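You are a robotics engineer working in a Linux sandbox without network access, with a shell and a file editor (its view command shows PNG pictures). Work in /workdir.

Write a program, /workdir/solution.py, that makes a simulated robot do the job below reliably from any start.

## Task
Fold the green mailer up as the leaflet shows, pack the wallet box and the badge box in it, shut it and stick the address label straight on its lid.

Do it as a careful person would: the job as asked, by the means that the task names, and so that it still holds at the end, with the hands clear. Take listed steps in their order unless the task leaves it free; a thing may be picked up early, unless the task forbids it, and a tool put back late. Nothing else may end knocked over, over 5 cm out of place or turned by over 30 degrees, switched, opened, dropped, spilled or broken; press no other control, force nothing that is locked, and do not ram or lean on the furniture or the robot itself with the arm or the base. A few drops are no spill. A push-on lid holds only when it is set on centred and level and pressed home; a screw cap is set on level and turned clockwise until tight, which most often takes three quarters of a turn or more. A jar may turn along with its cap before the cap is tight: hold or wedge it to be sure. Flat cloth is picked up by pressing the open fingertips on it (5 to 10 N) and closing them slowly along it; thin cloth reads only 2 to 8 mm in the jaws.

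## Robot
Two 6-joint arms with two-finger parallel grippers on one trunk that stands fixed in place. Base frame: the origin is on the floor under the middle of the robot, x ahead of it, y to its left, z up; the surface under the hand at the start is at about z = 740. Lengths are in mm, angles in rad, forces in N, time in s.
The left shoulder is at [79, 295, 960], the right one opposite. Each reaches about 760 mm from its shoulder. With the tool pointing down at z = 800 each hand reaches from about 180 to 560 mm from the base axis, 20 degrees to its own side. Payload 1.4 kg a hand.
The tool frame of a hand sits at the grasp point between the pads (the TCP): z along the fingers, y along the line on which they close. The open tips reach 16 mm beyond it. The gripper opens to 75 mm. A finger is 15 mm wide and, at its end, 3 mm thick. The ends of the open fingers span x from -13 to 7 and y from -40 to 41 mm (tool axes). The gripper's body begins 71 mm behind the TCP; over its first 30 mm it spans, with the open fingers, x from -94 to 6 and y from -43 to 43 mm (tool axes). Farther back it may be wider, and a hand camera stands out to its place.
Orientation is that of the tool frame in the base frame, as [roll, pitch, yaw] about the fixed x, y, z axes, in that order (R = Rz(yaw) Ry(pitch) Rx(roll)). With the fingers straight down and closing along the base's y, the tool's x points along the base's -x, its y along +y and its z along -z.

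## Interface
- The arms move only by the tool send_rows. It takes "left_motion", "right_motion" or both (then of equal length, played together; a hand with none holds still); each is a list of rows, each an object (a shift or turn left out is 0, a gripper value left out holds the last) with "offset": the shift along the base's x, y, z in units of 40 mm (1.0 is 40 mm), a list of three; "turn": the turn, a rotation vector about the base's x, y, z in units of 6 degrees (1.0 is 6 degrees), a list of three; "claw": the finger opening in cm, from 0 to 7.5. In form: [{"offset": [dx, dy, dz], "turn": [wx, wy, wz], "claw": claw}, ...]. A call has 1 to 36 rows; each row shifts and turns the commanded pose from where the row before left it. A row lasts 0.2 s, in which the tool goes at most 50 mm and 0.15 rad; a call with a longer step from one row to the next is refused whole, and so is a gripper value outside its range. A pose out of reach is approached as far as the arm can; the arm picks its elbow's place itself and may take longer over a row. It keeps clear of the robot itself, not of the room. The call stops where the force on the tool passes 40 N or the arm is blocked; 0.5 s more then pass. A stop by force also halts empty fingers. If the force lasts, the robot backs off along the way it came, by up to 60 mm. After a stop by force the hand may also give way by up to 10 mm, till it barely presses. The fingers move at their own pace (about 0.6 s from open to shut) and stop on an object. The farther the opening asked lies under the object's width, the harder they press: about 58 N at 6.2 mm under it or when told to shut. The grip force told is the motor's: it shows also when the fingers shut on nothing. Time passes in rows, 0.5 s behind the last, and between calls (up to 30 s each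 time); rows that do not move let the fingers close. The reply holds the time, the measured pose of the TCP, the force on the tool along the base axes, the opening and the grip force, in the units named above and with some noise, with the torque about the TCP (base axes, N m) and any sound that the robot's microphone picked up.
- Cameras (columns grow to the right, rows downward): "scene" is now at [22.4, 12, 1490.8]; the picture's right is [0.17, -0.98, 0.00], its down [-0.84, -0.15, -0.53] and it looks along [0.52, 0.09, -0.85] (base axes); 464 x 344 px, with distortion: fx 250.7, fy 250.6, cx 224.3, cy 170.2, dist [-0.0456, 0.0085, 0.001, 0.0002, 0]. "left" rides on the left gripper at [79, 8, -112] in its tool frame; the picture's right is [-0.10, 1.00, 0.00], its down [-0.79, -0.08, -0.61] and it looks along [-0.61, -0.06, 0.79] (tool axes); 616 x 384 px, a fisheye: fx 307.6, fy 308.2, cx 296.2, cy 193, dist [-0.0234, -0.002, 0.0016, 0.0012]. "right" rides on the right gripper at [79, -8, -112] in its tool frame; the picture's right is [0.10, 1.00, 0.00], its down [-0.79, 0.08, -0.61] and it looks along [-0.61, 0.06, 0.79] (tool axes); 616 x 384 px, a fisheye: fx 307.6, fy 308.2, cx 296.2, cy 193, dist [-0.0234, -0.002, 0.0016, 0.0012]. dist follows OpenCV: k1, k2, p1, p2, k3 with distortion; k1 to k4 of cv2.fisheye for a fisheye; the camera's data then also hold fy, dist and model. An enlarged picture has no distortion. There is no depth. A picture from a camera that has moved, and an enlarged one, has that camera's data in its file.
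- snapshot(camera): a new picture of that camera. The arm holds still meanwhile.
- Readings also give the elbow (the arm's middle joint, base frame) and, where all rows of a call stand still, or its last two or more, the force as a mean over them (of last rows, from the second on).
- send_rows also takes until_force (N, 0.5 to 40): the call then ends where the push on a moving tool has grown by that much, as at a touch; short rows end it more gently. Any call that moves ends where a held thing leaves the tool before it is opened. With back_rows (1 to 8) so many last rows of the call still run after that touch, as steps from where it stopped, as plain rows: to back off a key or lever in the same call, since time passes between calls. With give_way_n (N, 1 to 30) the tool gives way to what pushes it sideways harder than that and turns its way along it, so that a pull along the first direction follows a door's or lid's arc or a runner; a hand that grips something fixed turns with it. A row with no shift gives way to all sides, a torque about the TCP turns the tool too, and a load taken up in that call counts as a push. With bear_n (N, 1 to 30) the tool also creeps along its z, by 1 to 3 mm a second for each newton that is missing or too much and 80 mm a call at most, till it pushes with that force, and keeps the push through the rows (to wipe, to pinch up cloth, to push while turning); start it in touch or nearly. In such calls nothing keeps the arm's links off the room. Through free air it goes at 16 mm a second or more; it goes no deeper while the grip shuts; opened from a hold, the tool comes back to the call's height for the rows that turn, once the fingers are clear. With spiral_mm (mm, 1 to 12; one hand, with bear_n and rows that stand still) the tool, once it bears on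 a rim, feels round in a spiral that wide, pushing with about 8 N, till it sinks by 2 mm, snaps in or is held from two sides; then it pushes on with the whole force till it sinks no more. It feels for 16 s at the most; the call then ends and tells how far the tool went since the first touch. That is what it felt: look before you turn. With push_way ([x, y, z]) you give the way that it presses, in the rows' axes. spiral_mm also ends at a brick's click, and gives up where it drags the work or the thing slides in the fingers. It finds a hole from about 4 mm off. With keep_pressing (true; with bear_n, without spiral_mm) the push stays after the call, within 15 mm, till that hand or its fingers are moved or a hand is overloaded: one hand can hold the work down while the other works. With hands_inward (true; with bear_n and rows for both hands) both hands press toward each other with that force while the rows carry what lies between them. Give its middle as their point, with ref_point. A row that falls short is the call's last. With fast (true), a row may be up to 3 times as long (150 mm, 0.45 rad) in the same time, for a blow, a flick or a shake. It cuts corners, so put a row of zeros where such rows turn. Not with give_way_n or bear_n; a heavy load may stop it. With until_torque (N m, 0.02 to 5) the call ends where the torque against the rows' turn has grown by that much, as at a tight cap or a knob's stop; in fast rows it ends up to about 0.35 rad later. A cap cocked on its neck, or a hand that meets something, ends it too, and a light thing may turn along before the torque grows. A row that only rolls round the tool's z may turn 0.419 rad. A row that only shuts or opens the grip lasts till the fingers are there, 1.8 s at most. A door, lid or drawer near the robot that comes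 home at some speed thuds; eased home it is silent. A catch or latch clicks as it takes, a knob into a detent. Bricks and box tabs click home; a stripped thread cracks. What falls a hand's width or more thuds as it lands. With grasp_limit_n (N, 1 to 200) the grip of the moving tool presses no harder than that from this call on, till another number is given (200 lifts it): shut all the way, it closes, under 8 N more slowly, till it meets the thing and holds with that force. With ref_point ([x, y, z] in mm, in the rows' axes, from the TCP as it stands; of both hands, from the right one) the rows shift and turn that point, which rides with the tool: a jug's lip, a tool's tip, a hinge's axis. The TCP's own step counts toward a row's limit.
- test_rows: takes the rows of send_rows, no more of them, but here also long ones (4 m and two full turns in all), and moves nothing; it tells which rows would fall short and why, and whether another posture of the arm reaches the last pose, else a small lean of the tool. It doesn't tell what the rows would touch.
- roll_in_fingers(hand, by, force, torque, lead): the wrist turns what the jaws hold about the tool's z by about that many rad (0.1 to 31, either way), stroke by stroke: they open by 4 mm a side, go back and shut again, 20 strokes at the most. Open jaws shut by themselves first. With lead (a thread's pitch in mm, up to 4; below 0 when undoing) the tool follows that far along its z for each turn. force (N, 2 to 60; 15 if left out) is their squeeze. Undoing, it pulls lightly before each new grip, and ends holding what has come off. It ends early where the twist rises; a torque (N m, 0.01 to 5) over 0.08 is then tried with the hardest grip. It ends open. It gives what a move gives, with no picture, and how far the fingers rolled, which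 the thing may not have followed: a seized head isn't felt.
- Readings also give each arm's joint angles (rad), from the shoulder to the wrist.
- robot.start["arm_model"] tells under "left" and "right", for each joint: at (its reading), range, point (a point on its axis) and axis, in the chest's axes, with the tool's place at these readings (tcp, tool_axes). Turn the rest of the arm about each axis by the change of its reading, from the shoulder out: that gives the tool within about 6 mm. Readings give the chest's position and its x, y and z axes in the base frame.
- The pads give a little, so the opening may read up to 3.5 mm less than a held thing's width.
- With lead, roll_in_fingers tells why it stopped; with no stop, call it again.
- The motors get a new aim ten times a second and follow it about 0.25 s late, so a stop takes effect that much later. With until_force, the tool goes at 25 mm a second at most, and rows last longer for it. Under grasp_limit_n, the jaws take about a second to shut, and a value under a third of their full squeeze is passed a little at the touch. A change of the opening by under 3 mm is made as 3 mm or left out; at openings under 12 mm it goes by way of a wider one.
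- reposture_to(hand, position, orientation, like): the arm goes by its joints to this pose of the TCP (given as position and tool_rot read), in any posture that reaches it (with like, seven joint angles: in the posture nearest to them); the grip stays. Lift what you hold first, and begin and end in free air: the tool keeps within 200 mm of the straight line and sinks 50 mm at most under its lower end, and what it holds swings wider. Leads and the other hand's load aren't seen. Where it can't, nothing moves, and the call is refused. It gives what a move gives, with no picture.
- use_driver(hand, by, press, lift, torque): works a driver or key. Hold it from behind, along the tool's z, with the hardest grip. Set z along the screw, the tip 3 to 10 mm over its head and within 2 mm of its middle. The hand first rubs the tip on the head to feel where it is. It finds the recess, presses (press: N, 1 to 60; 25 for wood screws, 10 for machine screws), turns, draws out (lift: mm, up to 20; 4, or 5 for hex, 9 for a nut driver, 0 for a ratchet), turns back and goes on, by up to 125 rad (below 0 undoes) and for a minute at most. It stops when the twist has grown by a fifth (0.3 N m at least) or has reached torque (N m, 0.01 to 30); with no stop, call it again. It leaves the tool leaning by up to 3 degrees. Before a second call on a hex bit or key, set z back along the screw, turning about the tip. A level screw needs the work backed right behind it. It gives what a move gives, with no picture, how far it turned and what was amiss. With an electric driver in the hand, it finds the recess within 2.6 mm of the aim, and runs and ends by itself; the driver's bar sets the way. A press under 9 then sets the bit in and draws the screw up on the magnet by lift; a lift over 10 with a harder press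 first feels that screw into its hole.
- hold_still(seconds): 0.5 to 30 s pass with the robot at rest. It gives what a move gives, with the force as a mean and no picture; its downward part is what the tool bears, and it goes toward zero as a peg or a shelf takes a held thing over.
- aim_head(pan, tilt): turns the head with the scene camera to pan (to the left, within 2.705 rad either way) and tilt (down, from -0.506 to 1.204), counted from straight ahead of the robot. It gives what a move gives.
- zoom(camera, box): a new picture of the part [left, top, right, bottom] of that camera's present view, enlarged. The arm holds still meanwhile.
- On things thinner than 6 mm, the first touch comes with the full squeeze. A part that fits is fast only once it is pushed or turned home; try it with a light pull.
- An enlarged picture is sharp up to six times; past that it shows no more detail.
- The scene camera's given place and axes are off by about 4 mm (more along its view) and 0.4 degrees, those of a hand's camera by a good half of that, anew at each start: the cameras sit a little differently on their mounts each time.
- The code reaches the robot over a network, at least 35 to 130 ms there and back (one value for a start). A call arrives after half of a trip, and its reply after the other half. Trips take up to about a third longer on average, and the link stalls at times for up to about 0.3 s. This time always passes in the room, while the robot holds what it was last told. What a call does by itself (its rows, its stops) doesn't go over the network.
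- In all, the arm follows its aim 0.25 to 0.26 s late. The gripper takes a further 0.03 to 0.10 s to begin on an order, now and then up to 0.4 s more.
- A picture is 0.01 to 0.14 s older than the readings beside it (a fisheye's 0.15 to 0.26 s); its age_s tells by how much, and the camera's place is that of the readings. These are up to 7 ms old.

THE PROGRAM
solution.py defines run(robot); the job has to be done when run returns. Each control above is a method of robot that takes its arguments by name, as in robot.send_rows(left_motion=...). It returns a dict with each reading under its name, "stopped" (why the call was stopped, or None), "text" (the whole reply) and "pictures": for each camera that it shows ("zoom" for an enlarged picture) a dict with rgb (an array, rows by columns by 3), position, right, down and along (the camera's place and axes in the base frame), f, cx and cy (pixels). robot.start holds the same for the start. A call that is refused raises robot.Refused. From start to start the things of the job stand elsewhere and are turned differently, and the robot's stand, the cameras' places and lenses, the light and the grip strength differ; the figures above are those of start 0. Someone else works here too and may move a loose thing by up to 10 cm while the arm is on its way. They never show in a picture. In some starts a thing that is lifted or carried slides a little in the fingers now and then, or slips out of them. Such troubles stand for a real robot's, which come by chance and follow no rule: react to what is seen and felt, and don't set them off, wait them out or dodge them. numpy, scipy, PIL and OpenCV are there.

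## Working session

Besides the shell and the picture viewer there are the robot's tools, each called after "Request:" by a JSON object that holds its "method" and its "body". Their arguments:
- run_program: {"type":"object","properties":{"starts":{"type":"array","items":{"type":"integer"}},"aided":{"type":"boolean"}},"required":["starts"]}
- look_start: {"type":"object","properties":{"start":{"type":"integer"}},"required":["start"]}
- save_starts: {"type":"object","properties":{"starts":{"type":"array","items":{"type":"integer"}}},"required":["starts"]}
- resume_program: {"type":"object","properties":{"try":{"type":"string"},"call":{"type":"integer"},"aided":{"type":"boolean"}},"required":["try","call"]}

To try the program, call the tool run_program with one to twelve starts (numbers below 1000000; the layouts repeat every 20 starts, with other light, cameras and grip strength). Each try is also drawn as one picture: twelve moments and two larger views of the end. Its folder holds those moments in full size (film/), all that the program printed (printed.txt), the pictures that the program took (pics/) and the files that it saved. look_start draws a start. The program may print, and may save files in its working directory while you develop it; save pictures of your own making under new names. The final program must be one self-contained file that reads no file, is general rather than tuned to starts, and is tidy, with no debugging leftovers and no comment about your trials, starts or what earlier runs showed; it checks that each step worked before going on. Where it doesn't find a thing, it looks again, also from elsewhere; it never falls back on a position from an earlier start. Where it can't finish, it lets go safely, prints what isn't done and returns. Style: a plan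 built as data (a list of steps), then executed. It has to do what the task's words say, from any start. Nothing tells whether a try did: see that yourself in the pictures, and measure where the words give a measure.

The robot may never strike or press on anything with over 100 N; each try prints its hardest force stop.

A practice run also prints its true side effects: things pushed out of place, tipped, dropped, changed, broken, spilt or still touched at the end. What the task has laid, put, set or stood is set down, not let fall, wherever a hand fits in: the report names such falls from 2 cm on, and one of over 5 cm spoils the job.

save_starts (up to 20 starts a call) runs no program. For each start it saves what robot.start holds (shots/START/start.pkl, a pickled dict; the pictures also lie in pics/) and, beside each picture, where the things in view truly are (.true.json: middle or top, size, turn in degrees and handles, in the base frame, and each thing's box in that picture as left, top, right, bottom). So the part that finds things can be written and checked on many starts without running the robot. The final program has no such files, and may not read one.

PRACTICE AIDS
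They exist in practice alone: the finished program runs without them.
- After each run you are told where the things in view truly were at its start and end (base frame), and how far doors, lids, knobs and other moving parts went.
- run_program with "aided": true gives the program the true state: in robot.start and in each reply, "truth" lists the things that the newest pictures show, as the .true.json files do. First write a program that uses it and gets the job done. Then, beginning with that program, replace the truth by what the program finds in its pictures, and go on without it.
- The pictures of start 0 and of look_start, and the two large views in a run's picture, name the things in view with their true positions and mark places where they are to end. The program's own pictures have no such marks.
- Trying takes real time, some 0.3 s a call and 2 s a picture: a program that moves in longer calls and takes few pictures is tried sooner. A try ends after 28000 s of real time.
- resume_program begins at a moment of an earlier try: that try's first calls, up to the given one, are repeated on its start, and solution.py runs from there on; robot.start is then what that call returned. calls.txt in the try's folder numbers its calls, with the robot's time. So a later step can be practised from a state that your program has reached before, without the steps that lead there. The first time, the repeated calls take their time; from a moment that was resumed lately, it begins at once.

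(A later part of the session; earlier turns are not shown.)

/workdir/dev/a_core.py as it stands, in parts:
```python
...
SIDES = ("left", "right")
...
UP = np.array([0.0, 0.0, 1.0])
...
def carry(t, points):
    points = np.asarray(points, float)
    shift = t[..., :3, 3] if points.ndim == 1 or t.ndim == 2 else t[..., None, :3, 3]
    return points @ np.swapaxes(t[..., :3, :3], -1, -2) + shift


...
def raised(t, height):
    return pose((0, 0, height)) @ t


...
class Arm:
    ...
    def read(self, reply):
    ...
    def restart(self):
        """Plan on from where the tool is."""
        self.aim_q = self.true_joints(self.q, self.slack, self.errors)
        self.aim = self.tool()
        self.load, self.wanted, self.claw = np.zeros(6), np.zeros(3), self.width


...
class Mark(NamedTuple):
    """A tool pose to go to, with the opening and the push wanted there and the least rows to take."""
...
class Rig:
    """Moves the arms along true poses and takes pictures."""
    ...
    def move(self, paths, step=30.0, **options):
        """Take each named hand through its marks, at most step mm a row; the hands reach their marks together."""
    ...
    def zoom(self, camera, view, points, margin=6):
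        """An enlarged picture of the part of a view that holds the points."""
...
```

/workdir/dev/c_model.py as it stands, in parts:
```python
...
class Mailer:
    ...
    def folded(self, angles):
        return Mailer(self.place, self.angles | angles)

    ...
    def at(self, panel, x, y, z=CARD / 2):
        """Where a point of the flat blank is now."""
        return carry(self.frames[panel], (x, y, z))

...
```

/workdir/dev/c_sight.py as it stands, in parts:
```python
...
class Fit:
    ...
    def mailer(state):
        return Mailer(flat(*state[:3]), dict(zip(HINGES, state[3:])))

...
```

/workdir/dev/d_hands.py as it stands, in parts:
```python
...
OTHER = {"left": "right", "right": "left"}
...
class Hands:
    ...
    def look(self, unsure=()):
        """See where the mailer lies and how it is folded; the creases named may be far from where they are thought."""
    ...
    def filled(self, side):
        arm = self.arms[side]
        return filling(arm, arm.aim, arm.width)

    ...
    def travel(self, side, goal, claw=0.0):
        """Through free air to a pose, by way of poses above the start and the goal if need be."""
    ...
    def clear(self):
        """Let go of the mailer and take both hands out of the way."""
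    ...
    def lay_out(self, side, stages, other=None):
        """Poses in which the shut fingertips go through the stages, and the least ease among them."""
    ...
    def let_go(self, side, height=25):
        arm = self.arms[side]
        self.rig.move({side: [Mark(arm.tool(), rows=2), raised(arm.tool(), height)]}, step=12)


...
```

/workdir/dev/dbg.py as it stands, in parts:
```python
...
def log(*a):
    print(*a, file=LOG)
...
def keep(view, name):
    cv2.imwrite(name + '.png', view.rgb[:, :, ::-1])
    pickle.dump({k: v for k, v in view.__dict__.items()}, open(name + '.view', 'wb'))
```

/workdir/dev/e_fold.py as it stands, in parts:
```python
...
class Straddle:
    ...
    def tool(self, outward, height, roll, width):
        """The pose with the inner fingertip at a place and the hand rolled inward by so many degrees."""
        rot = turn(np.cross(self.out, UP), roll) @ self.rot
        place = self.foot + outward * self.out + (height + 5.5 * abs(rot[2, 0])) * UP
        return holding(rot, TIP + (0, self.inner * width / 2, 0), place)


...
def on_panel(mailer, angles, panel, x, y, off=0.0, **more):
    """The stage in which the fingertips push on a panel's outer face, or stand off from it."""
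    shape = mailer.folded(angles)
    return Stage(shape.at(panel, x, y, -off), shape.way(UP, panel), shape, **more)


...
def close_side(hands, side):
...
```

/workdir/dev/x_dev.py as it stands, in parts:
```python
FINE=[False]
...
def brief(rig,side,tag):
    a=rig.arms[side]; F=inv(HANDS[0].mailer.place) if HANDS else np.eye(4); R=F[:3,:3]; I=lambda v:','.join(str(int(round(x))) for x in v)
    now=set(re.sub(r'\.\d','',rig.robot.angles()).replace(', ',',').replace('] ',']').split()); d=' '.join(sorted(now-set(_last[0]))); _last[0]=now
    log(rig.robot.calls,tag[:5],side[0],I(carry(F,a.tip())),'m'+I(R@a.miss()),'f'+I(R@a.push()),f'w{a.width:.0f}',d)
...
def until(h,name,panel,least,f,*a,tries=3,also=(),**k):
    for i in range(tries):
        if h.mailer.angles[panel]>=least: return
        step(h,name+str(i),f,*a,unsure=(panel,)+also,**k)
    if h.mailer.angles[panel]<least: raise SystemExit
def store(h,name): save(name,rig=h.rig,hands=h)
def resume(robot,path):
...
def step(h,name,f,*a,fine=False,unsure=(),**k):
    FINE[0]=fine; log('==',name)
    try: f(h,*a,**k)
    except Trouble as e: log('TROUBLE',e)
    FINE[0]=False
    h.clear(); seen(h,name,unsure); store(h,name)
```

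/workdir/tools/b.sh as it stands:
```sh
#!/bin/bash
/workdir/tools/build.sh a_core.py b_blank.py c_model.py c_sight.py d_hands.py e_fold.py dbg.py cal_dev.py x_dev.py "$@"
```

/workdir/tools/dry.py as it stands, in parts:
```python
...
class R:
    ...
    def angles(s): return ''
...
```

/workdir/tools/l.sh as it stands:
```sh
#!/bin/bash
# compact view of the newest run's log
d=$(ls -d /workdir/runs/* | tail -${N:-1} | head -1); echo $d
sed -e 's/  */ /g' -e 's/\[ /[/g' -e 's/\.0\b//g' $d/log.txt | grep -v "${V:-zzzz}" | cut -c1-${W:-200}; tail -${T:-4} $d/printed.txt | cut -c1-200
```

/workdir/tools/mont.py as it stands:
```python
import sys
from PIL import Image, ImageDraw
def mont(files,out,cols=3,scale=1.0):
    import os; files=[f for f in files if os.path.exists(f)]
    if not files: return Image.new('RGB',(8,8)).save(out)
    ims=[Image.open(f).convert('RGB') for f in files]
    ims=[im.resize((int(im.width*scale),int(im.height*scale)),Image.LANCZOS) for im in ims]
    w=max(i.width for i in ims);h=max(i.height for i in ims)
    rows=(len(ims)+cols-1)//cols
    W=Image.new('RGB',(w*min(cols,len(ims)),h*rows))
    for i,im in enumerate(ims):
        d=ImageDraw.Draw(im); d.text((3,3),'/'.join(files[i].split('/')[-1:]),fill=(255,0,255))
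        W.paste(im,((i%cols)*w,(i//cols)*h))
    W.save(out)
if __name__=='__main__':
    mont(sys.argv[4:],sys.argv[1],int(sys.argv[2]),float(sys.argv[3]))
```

Request:
{"method": "resume_program", "body": {"try": "044_start14", "call": 124, "aided": true}}

```text
start 14: the program ran to its end; ended at 516 s after 54 calls; force stops 0; side effects: none; picture: runs/045_start14/film.png
truly, at the start (base frame, mm): green mailer middle [406.0, 57.0, 741.0], turned -88.0 degrees; wallet box middle [450.0, 349.0, 749.0], turned -94.0 degrees; green mailer inside top [410.0, 58.0, 743.0], turned -88.0 degrees; badge box middle [563.0, 351.0, 748.0], turned -160.0 degrees; address label middle [511.0, -311.0, 815.0], turned -75.0 degrees; green mailer right front ear middle [331.0, -48.0, 741.0], turned to -0.0 degrees (shut 90.0, open 0.0); green mailer front wall middle [326.0, 54.0, 741.0], turned to 0.0 degrees (shut 90.0, open 0.0); green mailer right outer wall middle [410.0, -56.0, 741.0], turned to -0.0 degrees (shut 90.0, open 0.0); green mailer right wall top middle [412.0, -88.0, 741.0], turned to -0.0 degrees (shut 90.0, open 0.0); green mailer right inner wall middle [413.0, -120.0, 741.0], turned to -0.0 degrees (shut 90.0, open 0.0); green mailer right back ear middle [490.0, -42.0, 741.0], turned to 0.0 degrees (shut 90.0, open 0.0); green mailer left front ear middle [323.0, 157.0, 741.0], turned to -0.0 degrees (shut 90.0, open 0.0); green mailer back wall middle [487.0, 60.0, 741.0], turned to -0.0 degrees (shut 90.0, open 0.0); green mailer left outer wall middle [402.0, 170.0, 741.0], turned to -0.0 degrees (shut 90.0, open 0.0); green mailer left wall top middle [401.0, 203.0, 741.0], turned to -0.0 degrees (shut 90.0, open 0.0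); green mailer right lid wing middle [570.0, -30.0, 741.0], turned to 0.0 degrees (shut 90.0, open 0.0)
truly, at the end (base frame, mm): green mailer middle [438.0, 29.0, 741.0], turned -85.0 degrees; wallet box middle [450.0, 349.0, 749.0], turned -94.0 degrees; green mailer inside top [442.0, 29.0, 743.0], turned -85.0 degrees; badge box middle [563.0, 351.0, 748.0], turned -160.0 degrees; address label middle [511.0, -311.0, 815.0], turned -75.0 degrees; green mailer left inner wall middle [423.0, 206.0, 742.0], turned to -0.0 degrees (shut 90.0, open 0.0); label feeder middle [550.0, -301.0, 777.0], turned -75.0 degrees; green mailer left wall top middle [426.0, 174.0, 742.0], turned to 0.2 degrees (shut 90.0, open 0.0); green mailer left front ear middle [389.0, 108.0, 776.0], turned to 81.9 degrees (shut 90.0, open 0.0); green mailer right inner wall middle [452.0, -148.0, 742.0], turned to 0.4 degrees (shut 90.0, open 0.0); green mailer left outer wall middle [429.0, 142.0, 742.0], turned to 0.0 degrees (shut 90.0, open 0.0); green mailer left lid wing middle [524.0, 130.0, 842.0], turned to 2.9 degrees (shut 90.0, open 0.0); green mailer left back ear middle [473.0, 117.0, 776.0], turned to 78.0 degrees (shut 90.0, open 0.0); green mailer right wall top middle [450.0, -116.0, 742.0], turned to -0.4 degrees (shut 90.0, open 0.0); green mailer right front ear middle [402.0, -56.0, 776.0], turned to 84.1 degrees (shut 90.0, open 0.0); green mailer right outer wall middle [447.0, -84.0, 742.0], turned to 0.1 degrees (shut 90.0, open 0.0)
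truly, parts that move: green mailer right front ear turns from 90 (shut) to 0 (open) degrees: -0 at the start, -0 to 142.3 on the way, 84.1 at the end; green mailer front wall turns from 90 (shut) to 0 (open) degrees: 0 at the start, 0 to 125 on the way, 66 at the end; green mailer right outer wall turns from 90 (shut) to 0 (open) degrees: -0 at the start, -2.9 to 1 on the way, 0.1 at the end; green mailer right wall top turns from 90 (shut) to 0 (open) degrees: -0 at the start, -0.5 to 1.9 on the way, -0.4 at the end; green mailer right inner wall turns from 90 (shut) to 0 (open) degrees: -0 at the start, -0 to 2.6 on the way, 0.4 at the end; green mailer right back ear turns from 90 (shut) to 0 (open) degrees: 0 at the start, -3.7 to 0.9 on the way, -1.2 at the end; green mailer left front ear turns from 90 (shut) to 0 (open) degrees: -0 at the start, -6.4 to 138.6 on the way, 81.9 at the end; green mailer back wall turns from 90 (shut) to 0 (open) degrees: -0 at the start, -0 to 79.3 on the way, 66.5 at the end
```

```bash
cd /workdir && tools/l.sh
```

```text
/workdir/runs/045_start14
== front0
 need swing the front wall to 125 0.64 cpu 0.8
128 swing l -122,-103,28 m0,1,-1 f3,2,-2 w36 FW=23 M=[437,30,742]-85 RBE=-1 RIW=0 RWT=-0 t0
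129 swing l -105,-95,12 m11,18,13 f5,2,-5 w36 FW=9 LFE=-0
130 swing l -98,-88,21 m4,11,4 f5,3,-6 w4 FW=13 LFE=38 M=[438,30,741]-85
131 swing l -98,-80,31 m2,9,-2 f4,2,-3 w3 FW=32 LFE=31 M=[437,29,742]-85
132 swing l -99,-73,36 m3,7,-4 f3,2,-2 w3 FW=48 LBE=-1 LFE=21
133 swing l -100,-65,39 m3,5,-6 f3,2,-2 w2 FW=64 LFE=13 ROW=0
134 swing l -101,-57,40 m3,2,-6 f2,2,-2 w2 FW=80 LFE=4 M=[438,29,742]-85
135 swing l -101,-49,40 m3,0,-7 f1,2,-2 w2 FW=95 LFE=-1
136 swing l -101,-38,38 m3,-3,-5 f0,1,-2 w2 FW=110 LFE=-3
137 swing l -102,-30,34 m4,-4,-4 f0,2,-2 w2 FW=124 LFE=-6
139 swing l -101,-45,39 m3,-2,-5 f3,0,-3 w2 FW=99 LFE=-2
140 swing l -101,-58,40 m3,1,-6 f5,2,-4 w2 FW=75 LFE=7
141 swing l -95,-60,37 m-3,2,-3 f0,0,0 w30 FW=73 LFE=5
142 swing l -136,-63,71 m-1,1,2 f-2,-1,1 w30 
144 clear r 161,-5,26 m4,0,1 f0,0,1 w66 BW=75 FW=73
SEEN FW=73? BW=75? LFE=6 [439. 25.] -86 [438, 29, 742] -85 3s
saved front0 at call 146
== lf0
 need fold the left front ear 0.97 cpu 6.7
150 push l -57,-34,28 m-2,5,-1 f2,0,-1 w0 FW=66 LBE=-1 LFE=137 M=[438,29,741]-85
152 push l -110,-30,29 m0,2,-1 f-1,0,1 w0 LFE=82
154 clear r 29,0,24 m1,-2,3 f0,0,2 w0 RWT=-0
SEEN FW=65? BW=75? LFE=83 [439. 25.] -86 [438, 29, 741] -85 3s
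saved lf0 at call 156
== lb0
 need fold the left back ear 0.78 cpu 12.3
160 push l -58,30,27 m1,0,-1 f2,1,-1 w0 BW=66 LBE=131 LLW=3
162 push l -108,23,27 m-1,4,0 f-1,0,0 w0 LBE=78 LFE=81 LLW=2
164 clear r 27,-10,25 m-1,3,3 f0,0,1 w0 RWT=-0
SEEN FW=66? BW=66? LFE=82 LBE=78 [438. 24.] -86 [438, 29, 741] -85 4s
saved lb0 at call 166
== rf0
 need fold the right front ear 0.97 cpu 18.4
170 push r 58,-35,29 m2,3,1 f-1,0,-1 w0 RFE=140 RIW=0
172 push r 113,-32,28 m-3,1,3 f1,-1,1 w0 RFE=84
174 clear l -32,0,30 m1,-1,1 f0,0,1 w0 LLW=2
SEEN FW=65? BW=65? LFE=84 LBE=79 RFE=84 [439. 25.] -86 [438, 29, 741] -85 4s
saved rf0 at call 176
== rb0
 need fold the right back ear -0.31 cpu 24.4
TROUBLE there is no room to fold the right back ear
SEEN FW=65? BW=64? LFE=84 LBE=79 RFE=84 [438. 25.] -86 [438, 29, 741] -85 3s
saved rb0 at call 177
== rb1
 need fold the right back ear -0.32 cpu 29.8
TROUBLE there is no room to fold the right back ear
SEEN FW=65? BW=64? LFE=84 LBE=79 LW=6(3) RFE=84 [439. 25.] -86 [438, 29, 741] -85 4s
saved rb1 at call 178
gave up
```

```bash
cd /workdir && cat > dev/e23.py <<'EOF'
def run(robot):
  try:
    h=resume(robot,'045_start14/rf0')
    until(h,'li','left inner wall',9,lift_edge,'left inner wall',(25,-25),30,tries=2)
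    step(h,'ls',close_side,'left',fine=True,unsure=('left outer wall','left wall top','left inner wall','front wall','back wall'))
  except SystemExit: log('gave up')
EOF
tools/b.sh e23.py; python3 tools/mont.py /tmp/m.png 2 1.5 runs/045_start14/front0.png runs/045_start14/rf0.png
```

```text
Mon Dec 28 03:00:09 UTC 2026
```

View /tmp/m.png

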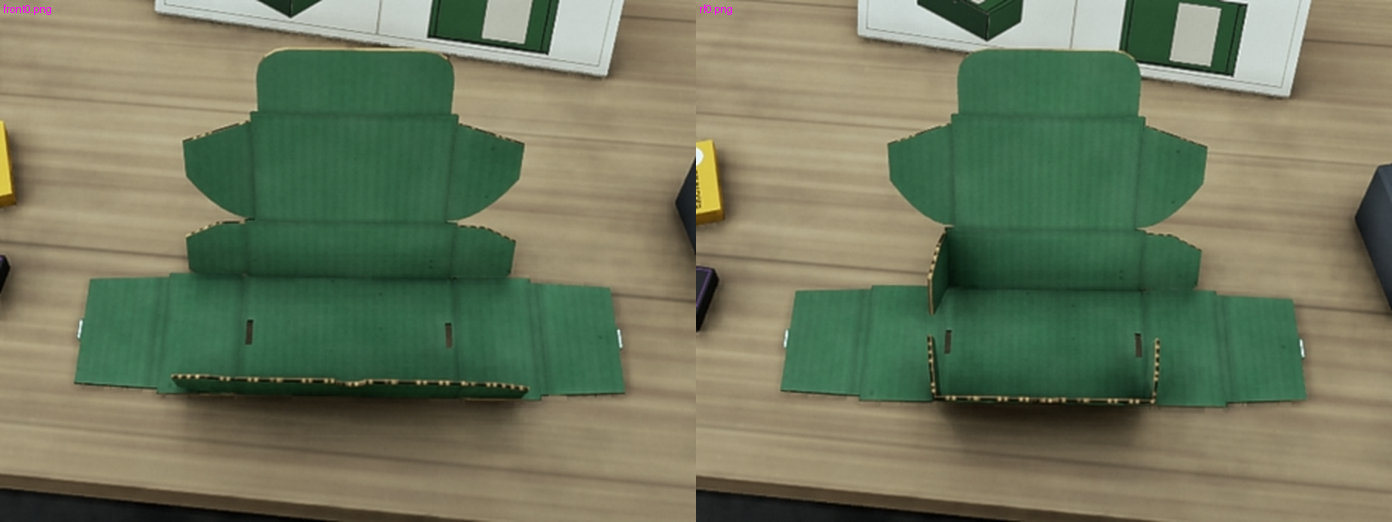

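Request:
{"method": "resume_program", "body": {"try": "045_start14", "call": 176, "aided": true}}

```text
start 14: the program ran to its end; ended at 634 s after 50 calls; force stops 0; side effects: none; picture: runs/046_start14/film.png
truly, at the start (base frame, mm): green mailer middle [406.0, 57.0, 741.0], turned -88.0 degrees; wallet box middle [450.0, 349.0, 749.0], turned -94.0 degrees; green mailer inside top [410.0, 58.0, 743.0], turned -88.0 degrees; badge box middle [563.0, 351.0, 748.0], turned -160.0 degrees; address label middle [511.0, -311.0, 815.0], turned -75.0 degrees; green mailer right front ear middle [331.0, -48.0, 741.0], turned to -0.0 degrees (shut 90.0, open 0.0); green mailer front wall middle [326.0, 54.0, 741.0], turned to 0.0 degrees (shut 90.0, open 0.0); green mailer right outer wall middle [410.0, -56.0, 741.0], turned to -0.0 degrees (shut 90.0, open 0.0); green mailer right wall top middle [412.0, -88.0, 741.0], turned to -0.0 degrees (shut 90.0, open 0.0); green mailer right inner wall middle [413.0, -120.0, 741.0], turned to -0.0 degrees (shut 90.0, open 0.0); green mailer right back ear middle [490.0, -42.0, 741.0], turned to 0.0 degrees (shut 90.0, open 0.0); green mailer left front ear middle [323.0, 157.0, 741.0], turned to -0.0 degrees (shut 90.0, open 0.0); green mailer back wall middle [487.0, 60.0, 741.0], turned to -0.0 degrees (shut 90.0, open 0.0); green mailer left outer wall middle [402.0, 170.0, 741.0], turned to -0.0 degrees (shut 90.0, open 0.0); green mailer left wall top middle [401.0, 203.0, 741.0], turned to -0.0 degrees (shut 90.0, open 0.0); green mailer right lid wing middle [570.0, -30.0, 741.0], turned to 0.0 degrees (shut 90.0, open 0.0)
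truly, at the end (base frame, mm): green mailer middle [438.0, 26.0, 741.0], turned -85.0 degrees; wallet box middle [450.0, 349.0, 749.0], turned -94.0 degrees; green mailer inside top [442.0, 27.0, 743.0], turned -85.0 degrees; badge box middle [563.0, 351.0, 748.0], turned -160.0 degrees; address label middle [511.0, -311.0, 815.0], turned -75.0 degrees; label feeder middle [550.0, -301.0, 777.0], turned -75.0 degrees; green mailer left wall top middle [428.0, 145.0, 792.0], turned to 30.6 degrees (shut 90.0, open 0.0); green mailer left inner wall middle [430.0, 121.0, 812.0], turned to 62.1 degrees (shut 90.0, open 0.0); green mailer left front ear middle [388.0, 106.0, 776.0], turned to 82.0 degrees (shut 90.0, open 0.0); green mailer right inner wall middle [452.0, -151.0, 742.0], turned to 0.4 degrees (shut 90.0, open 0.0); green mailer left outer wall middle [430.0, 127.0, 765.0], turned to 53.4 degrees (shut 90.0, open 0.0); green mailer left lid wing middle [524.0, 127.0, 842.0], turned to 2.9 degrees (shut 90.0, open 0.0); green mailer right wall top middle [450.0, -119.0, 742.0], turned to -0.4 degrees (shut 90.0, open 0.0); green mailer left back ear middle [473.0, 114.0, 776.0], turned to 78.0 degrees (shut 90.0, open 0.0); green mailer right front ear middle [402.0, -59.0, 776.0], turned to 83.9 degrees (shut 90.0, open 0.0); green mailer right outer wall middle [447.0, -86.0, 742.0], turned to 0.1 degrees (shut 90.0, open 0.0)
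truly, parts that move: green mailer right front ear turns from 90 (shut) to 0 (open) degrees: -0 at the start, -0 to 142.3 on the way, 83.9 at the end; green mailer front wall turns from 90 (shut) to 0 (open) degrees: 0 at the start, 0 to 125 on the way, 65.5 at the end; green mailer right outer wall turns from 90 (shut) to 0 (open) degrees: -0 at the start, -0 to 0.4 on the way, 0.1 at the end; green mailer right wall top turns from 90 (shut) to 0 (open) degrees: -0 at the start, -0.5 to 0.1 on the way, -0.4 at the end; green mailer right inner wall turns from 90 (shut) to 0 (open) degrees: -0 at the start, -0 to 0.5 on the way, 0.4 at the end; green mailer right back ear turns from 90 (shut) to 0 (open) degrees: 0 at the start, -1.3 to 0 on the way, -1.2 at the end; green mailer left front ear turns from 90 (shut) to 0 (open) degrees: -0 at the start, -6.4 to 138.6 on the way, 82 at the end; green mailer back wall turns from 90 (shut) to 0 (open) degrees: -0 at the start, -0 to 75.7 on the way, 66.5 at the end
```

```bash
cd /workdir && tools/l.sh
```

```text
/workdir/runs/046_start14
== li0
 need get under the left inner wall 1.06 cpu 0.6
178 creas l -176,-24,14 m-1,-1,-1 f0,0,-1 w75 BW=66 FW=66 LBE=78 LFE=81 LLW=2 M=[438,29,741]-85 RFE=84 t0
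179 creas l -177,-28,2 m0,3,3 f1,0,-19 w74 LWT=0 M=[438,29,742]-85
180 creas l -174,-29,1 m1,4,3 f1,-1,-17 w66 
181 creas l -174,-29,1 m2,4,3 f2,-1,-15 w66 M=[437,30,742]-85
182 creas l -167,-27,17 m-2,2,3 f2,0,-17 w62 BW=67 LBE=82 LFE=88 LIW=21 LWT=13 M=[438,30,742]-85
184 creas l -176,-23,12 m-2,-2,-1 f0,0,-1 w75 LBE=78 LFE=82 LIW=7 M=[437,30,741]-85
185 lift_ l -176,-23,45 m-1,-2,1 f0,0,2 w75 
SEEN FW=65? BW=66? LFE=83 LBE=79 LIW=7 LW=4 RFE=86 [438. 26.] -86 [437, 30, 741] -85 3s
saved li0 at call 187
== li1
 need get under the left inner wall 1.04 cpu 4.4
189 creas l -175,-24,15 m-3,-1,-2 f0,0,-2 w75 
190 settl l -176,-26,11 m-1,1,2 f0,0,-1 w75 
191 settl l -179,-27,10 m2,2,2 f0,0,1 w75 
192 creas l -181,-29,2 m3,4,2 f2,0,-20 w75 LWT=0 M=[437,30,742]-85
193 creas l -175,-30,1 m2,5,3 f1,-1,-17 w62 LFE=81 LIW=8
194 creas l -176,-30,0 m3,5,3 f2,0,-15 w62 M=[437,31,742]-85
195 creas l -167,-28,15 m0,3,4 f2,0,-17 w55 LBE=77 LFE=82 LIW=41 M=[437,27,742]-85 RFE=83
197 creas l -177,-23,12 m0,-2,-1 f0,0,0 w75 BW=68 LBE=78 LIW=20 M=[438,27,742]-85
198 lift_ l -180,-26,45 m2,1,1 f0,0,0 w75 
SEEN FW=65? BW=66? LFE=84 LBE=79 LOW=-4(-0) LWT=7(0) LIW=15(20) LW=6(3) RFE=84 [439. 23.] -86 [438, 27, 742] -85 3s
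saved li1 at call 200
== ls
 need close the left side 0.9 cpu 10.2
202 press r 42,14,-1 m-2,6,8 f-1,1,-21 w0 M=[438,27,741]-85 RBE=-1 RIW=0 RWT=-0
204 close l -208,2,9 m0,-2,-1 f1,0,-1 w0 LIW=20
205 close l -194,3,7 m3,-3,2 f1,1,0 w0 LIW=22 LOW=0 LWT=2
206 close l -181,1,20 m3,-1,1 f1,0,0 w0 LBE=78 LFE=82 LIW=30 LOW=5 LWT=5
207 close l -166,1,32 m6,-1,5 f1,0,0 w0 LIW=38 LOW=10 LWT=10
208 close l -151,3,33 m21,-3,8 f4,0,-2 w0 LIW=36 LOW=23
209 close l -115,1,44 m9,-1,3 f1,0,-1 w0 LFE=81 LIW=21 LOW=61 LWT=2
210 close l -96,1,46 m9,-1,4 f1,0,0 w0 LBE=85 LFE=85 LOW=80 LWT=1
212 close l -108,-1,61 m5,1,6 f-1,0,2 w36 LBE=87 LFE=87 LOW=85 M=[438,26,741]-85
213 close l -105,1,80 m5,-1,-1 f0,0,0 w62 LBE=89 LFE=89 LIW=25 LLW=2 LOW=90 LWT=4
214 close l -92,1,79 m8,-1,0 f0,0,-1 w72 LBE=109 LFE=107 LIW=38 LOW=97 LWT=12
215 close l -79,2,68 m8,-2,-5 f0,0,-1 w62 BW=67 FW=65 LBE=112 LFE=110 LIW=46 LOW=98 LWT=34
216 close l -69,6,52 m-2,-6,-8 f0,1,-3 w46 BW=66 LBE=105 LFE=105 LIW=53 LOW=95 LWT=59 RWT=-0
217 close l -71,8,40 m-4,-8,-10 f0,1,-4 w26 LBE=94 LFE=94 LIW=84 LOW=90 LWT=60
218 close l -75,9,38 m-5,-9,-12 f1,1,-6 w18 LBE=91 LFE=91 LIW=101 LOW=89 LWT=57
219 close l -78,10,38 m-2,-10,-12 f1,1,-6 w16 LBE=89 LFE=89 LIW=109 LWT=53
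221 close l -73,10,37 m-7,-10,-11 f0,1,-3 w24 LBE=88 LFE=88 LIW=102 LOW=88 LWT=50
222 close l -82,0,85 m1,0,2 f0,0,1 w24 LBE=78 LFE=82 LIW=64 LLW=2 LOW=56 LWT=31
SEEN FW=65? BW=63? LFE=84 LBE=79 LOW=56 LWT=18(31) LIW=74(62) LW=6(3) RFE=83 [438. 23.] -86 [438, 26, 741] -85 4s
saved ls at call 226
```

```bash
cd /workdir && cat > dev/e23.py <<'EOF'
def shot(h,name,side=None,pts=None):
    m=h.mailer; pts=m.at('base',*np.transpose([(-110,-70,0),(-110,70,90),(-30,70,0),(-30,-70,90)])) if 0 else carry(m.place,[(-110,-70,0),(-110,70,90),(-30,70,0),(-30,-70,90)])
    keep(h.rig.zoom('scene',h.rig.scene,pts),name+'_s')
    if side: keep(h.rig.look(side),name+'_h')
def run(robot):
    h=resume(robot,'046_start14/li1')
    for s in SIDES: h.arms[s].read(robot.start)
    shot(h,'a','left'); keep(h.rig.look('right'),'a_r')
    log(h.arms['left'].tool()[:3,:3].T@h.mailer.place[:3,:3])
    log(robot.start['text'])
EOF
tools/b.sh e23.py
```

```text
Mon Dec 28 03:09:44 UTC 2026
```

Request:
{"method": "resume_program", "body": {"try": "046_start14", "call": 219, "aided": true}}

```text
start 14: the program ran to its end; ended at 617 s after 3 calls; force stops 0; side effects: order box is still touched; order box left side is still touched; order box left inner is still touched; picture: runs/047_start14/film.png
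truly, at the start (base frame, mm): green mailer middle [406.0, 57.0, 741.0], turned -88.0 degrees; wallet box middle [450.0, 349.0, 749.0], turned -94.0 degrees; green mailer inside top [410.0, 58.0, 743.0], turned -88.0 degrees; badge box middle [563.0, 351.0, 748.0], turned -160.0 degrees; address label middle [511.0, -311.0, 815.0], turned -75.0 degrees; green mailer right front ear middle [331.0, -48.0, 741.0], turned to -0.0 degrees (shut 90.0, open 0.0); green mailer front wall middle [326.0, 54.0, 741.0], turned to 0.0 degrees (shut 90.0, open 0.0); green mailer right outer wall middle [410.0, -56.0, 741.0], turned to -0.0 degrees (shut 90.0, open 0.0); green mailer right wall top middle [412.0, -88.0, 741.0], turned to -0.0 degrees (shut 90.0, open 0.0); green mailer right inner wall middle [413.0, -120.0, 741.0], turned to -0.0 degrees (shut 90.0, open 0.0); green mailer right back ear middle [490.0, -42.0, 741.0], turned to 0.0 degrees (shut 90.0, open 0.0); green mailer left front ear middle [323.0, 157.0, 741.0], turned to -0.0 degrees (shut 90.0, open 0.0); green mailer back wall middle [487.0, 60.0, 741.0], turned to -0.0 degrees (shut 90.0, open 0.0); green mailer left outer wall middle [402.0, 170.0, 741.0], turned to -0.0 degrees (shut 90.0, open 0.0); green mailer left wall top middle [401.0, 203.0, 741.0], turned to -0.0 degrees (shut 90.0, open 0.0); green mailer right lid wing middle [570.0, -30.0, 741.0], turned to 0.0 degrees (shut 90.0, open 0.0)
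truly, at the end (base frame, mm): green mailer middle [438.0, 26.0, 741.0], turned -85.0 degrees; wallet box middle [450.0, 349.0, 749.0], turned -94.0 degrees; green mailer inside top [442.0, 27.0, 743.0], turned -85.0 degrees; badge box middle [563.0, 351.0, 748.0], turned -160.0 degrees; address label middle [511.0, -311.0, 815.0], turned -75.0 degrees; green mailer left wall top middle [431.0, 107.0, 803.0], turned to 53.2 degrees (shut 90.0, open 0.0); green mailer left inner wall middle [432.0, 96.0, 777.0], turned to 110.1 degrees (shut 90.0, open 0.0); green mailer left outer wall middle [431.0, 110.0, 771.0], turned to 89.3 degrees (shut 90.0, open 0.0); green mailer left back ear middle [473.0, 110.0, 776.0], turned to 89.1 degrees (shut 90.0, open 0.0); green mailer left front ear middle [389.0, 103.0, 776.0], turned to 89.1 degrees (shut 90.0, open 0.0); green mailer back wall middle [501.0, 32.0, 769.0], turned to 66.3 degrees (shut 90.0, open 0.0); green mailer right back ear middle [509.0, -70.0, 767.0], turned to -1.2 degrees (shut 90.0, open 0.0); green mailer right outer wall middle [447.0, -86.0, 742.0], turned to 0.1 degrees (shut 90.0, open 0.0); green mailer right front ear middle [402.0, -59.0, 776.0], turned to 83.9 degrees (shut 90.0, open 0.0); green mailer front wall middle [374.0, 21.0, 768.0], turned to 65.4 degrees (shut 90.0, open 0.0); green mailer right wall top middle [450.0, -119.0, 742.0], turned to -0.4 degrees (shut 90.0, open 0.0)
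truly, parts that move: green mailer right front ear turns from 90 (shut) to 0 (open) degrees: -0 at the start, -0 to 84.1 on the way, 83.9 at the end; green mailer front wall turns from 90 (shut) to 0 (open) degrees: 0 at the start, 0 to 66 on the way, 65.4 at the end; green mailer right outer wall turns from 90 (shut) to 0 (open) degrees: -0 at the start, -0 to 0.1 on the way, 0.1 at the end; green mailer right wall top turns from 90 (shut) to 0 (open) degrees: -0 at the start, -0.4 to -0 on the way, -0.4 at the end; green mailer right inner wall turns from 90 (shut) to 0 (open) degrees: -0 at the start, -0 to 0.4 on the way, 0.4 at the end; green mailer right back ear turns from 90 (shut) to 0 (open) degrees: 0 at the start, -1.2 to 0 on the way, -1.2 at the end; green mailer left front ear turns from 90 (shut) to 0 (open) degrees: -0 at the start, -0 to 110.1 on the way, 89.1 at the end; green mailer back wall turns from 90 (shut) to 0 (open) degrees: -0 at the start, -0 to 68.2 on the way, 66.3 at the end
```

```bash
cd /workdir && W=400 tools/l.sh; python3 tools/mont.py /tmp/m.png 3 1.2 runs/047_start14/a_s.png runs/047_start14/a_h.png runs/047_start14/a_r.png
```

```text
/workdir/runs/047_start14
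[[0. -0.9 -0.4]
 [-1. -0. -0. ]
 [0. 0.4 -0.9]]
clock: 616.5
left_position: [438.7, 107.5, 791.1]
left_tool_rot: [3.129, 0.339, -3.066]
left_contact_force: [-2.3, 2.2, 10.2]
left_mean force: [-2.77, 2.17, 11.07]
left_torque: [-0.37, -0.03, 0.08]
left_width: 15.5
left_finger_force: 20.2
left_joint angles: [0.49, 0.656, 0, 1.721, 0.482, 1.759, 0.541]
left_elbow: [220, 215.1, 1169.1]
right_position: [453.2, -18.3, 755]
right_tool_rot: [-2.966, 0.656, -1.051]
right_contact_force: [0, -0.9, 22.3]
right_mean force: [0.27, -0.83, 21.9]
right_torque: [0.11, 0.05, 0.02]
right_width: 0
right_finger_force: 43.4
right_joint angles: [0.485, 0.904, 0, 1.492, 0.552, 0.92, -1.48]
right_elbow: [261.1, -194.1, 1123.1]
left joints allow a turn about the tool's z of: [2.618, -1.571]
chest position: [-0.6, 0, 960]
chest axes: [[1, 0, 0.0006], [0, 1, 0], [-0.0006, 0, 1]]
head pan, tilt: [0.101, 1]
```

View /tmp/m.png

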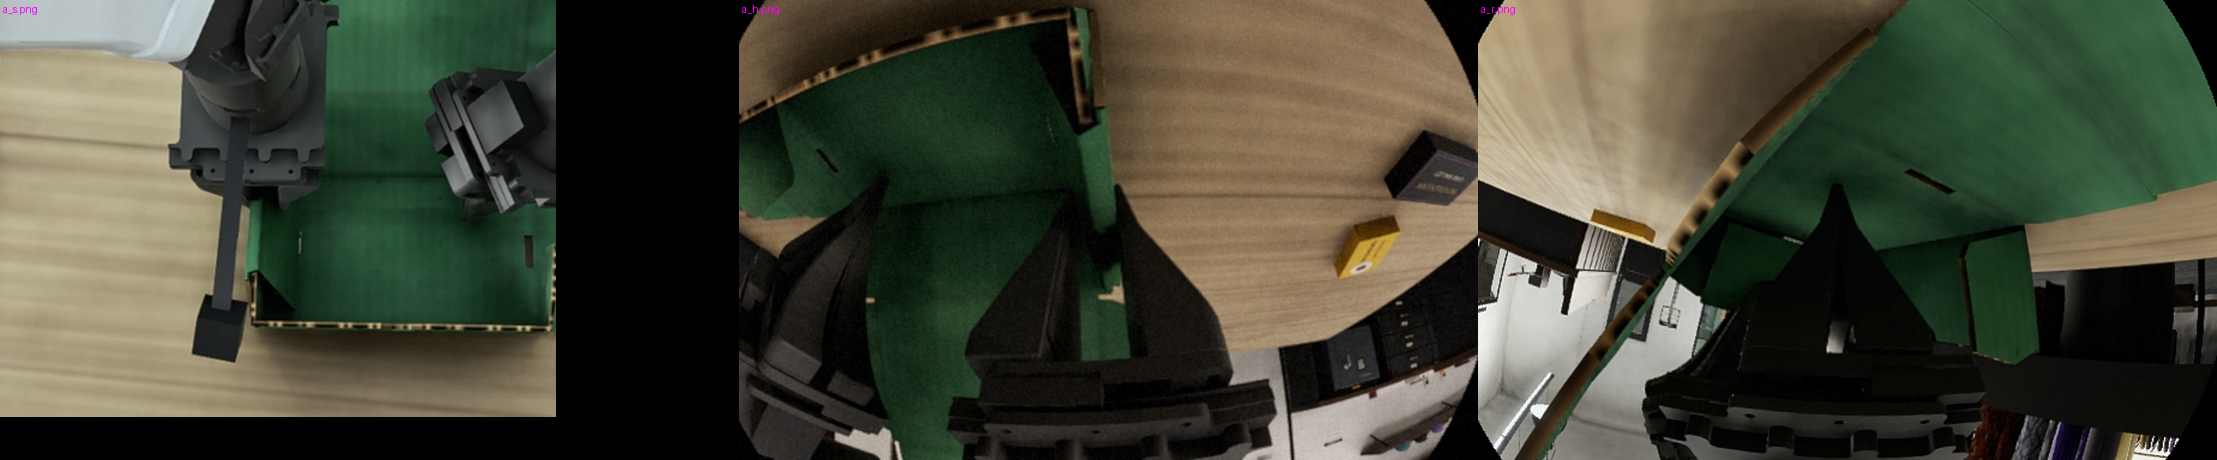

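```bash
cd /workdir && cat > dev/e23.py <<'EOF'
def shot(h,name,side=None,pts=None):
    m=h.mailer; pts=carry(m.place,[(-110,-70,0),(-110,70,90),(110,70,0),(110,-70,90)])
    keep(h.rig.zoom('scene',h.rig.scene,pts),name+'_s'); log('  shot',name,h.rig.robot.angles())
    if side: keep(h.rig.look(side),name+'_h')
def resync(h,robot):
    for s in SIDES:
        a=h.arms[s]; a.command=None; a.read(robot.start); a.restart()
def shove(h,side,wall,x,top=94):
    m=h.mailer; y=-98 if wall=='front wall' else 98; a0=m.angles[wall]
    st=[on_panel(m,{wall:a},wall,x,y,off) for a,off in ((a0,22),(a0,4),((a0+top)/2,0),(top,0),(top-10,22))]
    tools,score=h.lay_out(side,st,h.filled(OTHER[side])); log('score',score)
    h.travel(side,tools[0]); FINE[0]=True
    h.rig.move({side:[Mark(t,force=2.5*s.way) for t,s in zip(tools[1:-1],st[1:])]},step=6); h.rig.wait(2); brief(h.rig,OTHER[side],'other'); shot(h,wall[0])
    h.rig.move({side:[tools[-1]]}); FINE[0]=False
def run(robot):
    h=resume(robot,'046_start14/li1'); rig=h.rig
    h.mailer=h.mailer.folded({'left outer wall':90,'left wall top':60,'left inner wall':105})
    # repeat the side closing with a new squeeze
    h.mailer=h.mailer.folded({'left outer wall':0,'left wall top':0,'left inner wall':20})
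    mv=Rig.move
    class Stop(Exception): pass
    def wait(s,w=rig.wait):
        w(s)
        if s==2: raise Stop
    rig.wait=wait
    try: close_side(h,'left')
    except Stop: pass
    del rig.wait
    h.mailer=h.mailer.folded({'left outer wall':90,'left wall top':60,'left inner wall':105})
    L=h.arms['left']; rig.move({'left':[Mark(L.tool(),0,-6*UP,rows=3)]},grasp_limit_n=8)
    h.let_go('right'); store(h,'astride')
    shove(h,'right','front wall',30); shot(h,'f2')
    shove(h,'right','back wall',50); shot(h,'b2')
    rig.move({'left':[Mark(L.aim,0,-10*UP,rows=8)]},grasp_limit_n=40); shot(h,'sq')
    rig.move({'left':[Mark(L.tool(),24,rows=4),raised(L.tool(),60)]},step=10)
    h.clear(); shot(h,'end'); store(h,'end')
EOF
tools/b.sh e23.py
```

```text
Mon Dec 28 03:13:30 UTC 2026
```

Request:
{"method": "resume_program", "body": {"try": "046_start14", "call": 200, "aided": true}}

```text
start 14: the program ran to its end; ended at 658 s after 32 calls; force stops 0; side effects: none; picture: runs/048_start14/film.png
truly, at the start (base frame, mm): green mailer middle [406.0, 57.0, 741.0], turned -88.0 degrees; wallet box middle [450.0, 349.0, 749.0], turned -94.0 degrees; green mailer inside top [410.0, 58.0, 743.0], turned -88.0 degrees; badge box middle [563.0, 351.0, 748.0], turned -160.0 degrees; address label middle [511.0, -311.0, 815.0], turned -75.0 degrees; green mailer right front ear middle [331.0, -48.0, 741.0], turned to -0.0 degrees (shut 90.0, open 0.0); green mailer front wall middle [326.0, 54.0, 741.0], turned to 0.0 degrees (shut 90.0, open 0.0); green mailer right outer wall middle [410.0, -56.0, 741.0], turned to -0.0 degrees (shut 90.0, open 0.0); green mailer right wall top middle [412.0, -88.0, 741.0], turned to -0.0 degrees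 (shut 90.0, open 0.0); green mailer right inner wall middle [413.0, -120.0, 741.0], turned to -0.0 degrees (shut 90.0, open 0.0); green mailer right back ear middle [490.0, -42.0, 741.0], turned to 0.0 degrees (shut 90.0, open 0.0); green mailer left front ear middle [323.0, 157.0, 741.0], turned to -0.0 degrees (shut 90.0, open 0.0); green mailer back wall middle [487.0, 60.0, 741.0], turned to -0.0 degrees (shut 90.0, open 0.0); green mailer left outer wall middle [402.0, 170.0, 741.0], turned to -0.0 degrees (shut 90.0, open 0.0); green mailer left wall top middle [401.0, 203.0, 741.0], turned to -0.0 degrees (shut 90.0, open 0.0); green mailer right lid wing middle [570.0, -30.0, 741.0], turned to 0.0 degrees (shut 90.0, open 0.0)
truly, at the end (base frame, mm): green mailer middle [411.0, 47.0, 741.0], turned -85.0 degrees; wallet box middle [450.0, 349.0, 749.0], turned -94.0 degrees; green mailer inside top [415.0, 47.0, 743.0], turned -85.0 degrees; badge box middle [563.0, 351.0, 748.0], turned -160.0 degrees; address label middle [511.0, -311.0, 815.0], turned -75.0 degrees; green mailer left inner wall middle [399.0, 198.0, 780.0], turned to 43.6 degrees (shut 90.0, open 0.0); green mailer left wall top middle [399.0, 191.0, 750.0], turned to 31.5 degrees (shut 90.0, open 0.0); label feeder middle [550.0, -301.0, 777.0], turned -75.0 degrees; green mailer left front ear middle [356.0, 132.0, 776.0], turned to 66.0 degrees (shut 90.0, open 0.0); green mailer left lid wing middle [494.0, 147.0, 843.0], turned to 2.2 degrees (shut 90.0, open 0.0); green mailer left outer wall middle [402.0, 160.0, 745.0], turned to 6.0 degrees (shut 90.0, open 0.0); green mailer left back ear middle [447.0, 141.0, 775.0], turned to 62.6 degrees (shut 90.0, open 0.0); green mailer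 right inner wall middle [425.0, -130.0, 742.0], turned to 0.4 degrees (shut 90.0, open 0.0); green mailer right wall top middle [423.0, -98.0, 742.0], turned to -0.4 degrees (shut 90.0, open 0.0); green mailer right front ear middle [371.0, -39.0, 777.0], turned to 83.9 degrees (shut 90.0, open 0.0); green mailer front wall middle [345.0, 42.0, 767.0], turned to 59.3 degrees (shut 90.0, open 0.0)
truly, parts that move: green mailer right front ear turns from 90 (shut) to 0 (open) degrees: -0 at the start, -0 to 84.1 on the way, 83.9 at the end; green mailer front wall turns from 90 (shut) to 0 (open) degrees: 0 at the start, 0 to 66 on the way, 59.3 at the end; green mailer right outer wall turns from 90 (shut) to 0 (open) degrees: -0 at the start, -0 to 0.1 on the way, 0.1 at the end; green mailer right wall top turns from 90 (shut) to 0 (open) degrees: -0 at the start, -0.4 to -0 on the way, -0.4 at the end; green mailer right inner wall turns from 90 (shut) to 0 (open) degrees: -0 at the start, -0 to 0.4 on the way, 0.4 at the end; green mailer right back ear turns from 90 (shut) to 0 (open) degrees: 0 at the start, -1.2 to 0 on the way, -0.3 at the end; green mailer left front ear turns from 90 (shut) to 0 (open) degrees: -0 at the start, -0 to 88.4 on the way, 66 at the end; green mailer back wall turns from 90 (shut) to 0 (open) degrees: -0 at the start, -0 to 68.9 on the way, 68.6 at the end
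```

```bash
cd /workdir && W=260 tools/l.sh
```

```text
/workdir/runs/048_start14
 need close the left side 0.9 cpu 2.6
202 press r 43,14,-1 m-3,6,8 f-1,1,-21 w0 BW=68 FW=66 LBE=78 LFE=82 M=[438,27,741]-85 RBE=-1 RFE=83 RIW=0 RWT=-0 t0
204 close l -92,4,49 m5,-4,1 f0,0,0 w0 LBE=79 LIW=79 LLW=2 LOW=15 LWT=60
206 close l -78,2,26 m-2,-2,0 f0,0,-2 w2 FW=66 LBE=78 LIW=43 LOW=6 LWT=31
208 run l -85,-9,11 m7,11,15 f0,0,-1 w0 FW=65 LFE=68
saved astride at call 209
score 1.3215623452714018
211 shove r 27,-64,55 m3,-17,-16 f0,0,0 w0 LFE=67 LLW=2 M=[449,35,744]-77 t3
212 shove r 31,-50,60 m-1,-17,-14 f0,0,0 w0 FW=66 LFE=65 M=[460,36,742]-69 t0
213 shove r 32,-39,59 m-2,-16,-11 f0,0,-1 w0 
214 other l -84,-9,9 m7,11,16 f0,0,-1 w0 
 shot f BW=68.9 FW=66 LBE=78 LFE=65.9 LIW=43.7 LLW=2.9 LOW=6.2 LWT=31.6 RFE=83.9 M=[460, 36, 742] -69 t0
216 shove r 25,-82,50 m5,-3,-5 f1,-1,1 w0 FW=51 LBE=75 M=[434,31,742]-75 t1
 shot f2 BW=68.4 FW=51.5 LBE=75.6 LFE=65.9 LIW=43.7 LLW=2.7 LOW=6.1 LWT=31.6 RFE=83.9 M=[434, 31, 742] -75 t0
score -0.252197265625
220 shove r 46,74,47 m4,6,-8 f1,-2,-1 w0 LBE=74 LFE=66 M=[424,31,741]-77 RBE=-0 t0
221 shove r 46,55,45 m4,12,1 f0,0,0 w0 FW=59 M=[414,35,741]-83
222 shove r 49,43,43 m1,13,5 f0,0,0 w0 M=[408,48,744]-87 RLW=-0 t2
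223 other l -85,-10,9 m7,12,17 f0,0,-1 w0 M=[408,48,745]-87
 shot b BW=68.6 FW=59.3 LBE=74.4 LFE=66 LIW=43.6 LOW=6 LWT=31.5 RLW=-0.5 M=[408, 48, 745] -87 t2
225 shove r 53,89,46 m-3,-4,-1 f0,0,0 w0 LLW=2 M=[411,49,742]-86 t0
 shot b2 BW=68.6 FW=59.3 LBE=74.4 LFE=66 LIW=43.6 LLW=2.2 LOW=6 LWT=31.5 RLW=-0.5 M=[411, 49, 742] -86 t0
227 run l -91,-17,4 m14,19,22 f0,0,-2 w0 M=[411,50,741]-86
 shot sq BW=68.6 FW=59.3 LBE=74.4 LFE=66 LIW=43.6 LLW=2.2 LOW=6 LWT=31.5 RLW=-0.5 M=[411, 50, 741] -86 t0
229 run l -94,-16,63 m3,-1,1 f0,0,2 w24 LBE=62 M=[411,47,741]-85
 shot end FW=59.3 LBE=62.6 LFE=66 LIW=43.6 LLW=2.2 LOW=6 LWT=31.5 RFE=83.9 RIW=0.4 RWT=-0.4 M=[411, 47, 741] -85 t0
saved end at call 232
```

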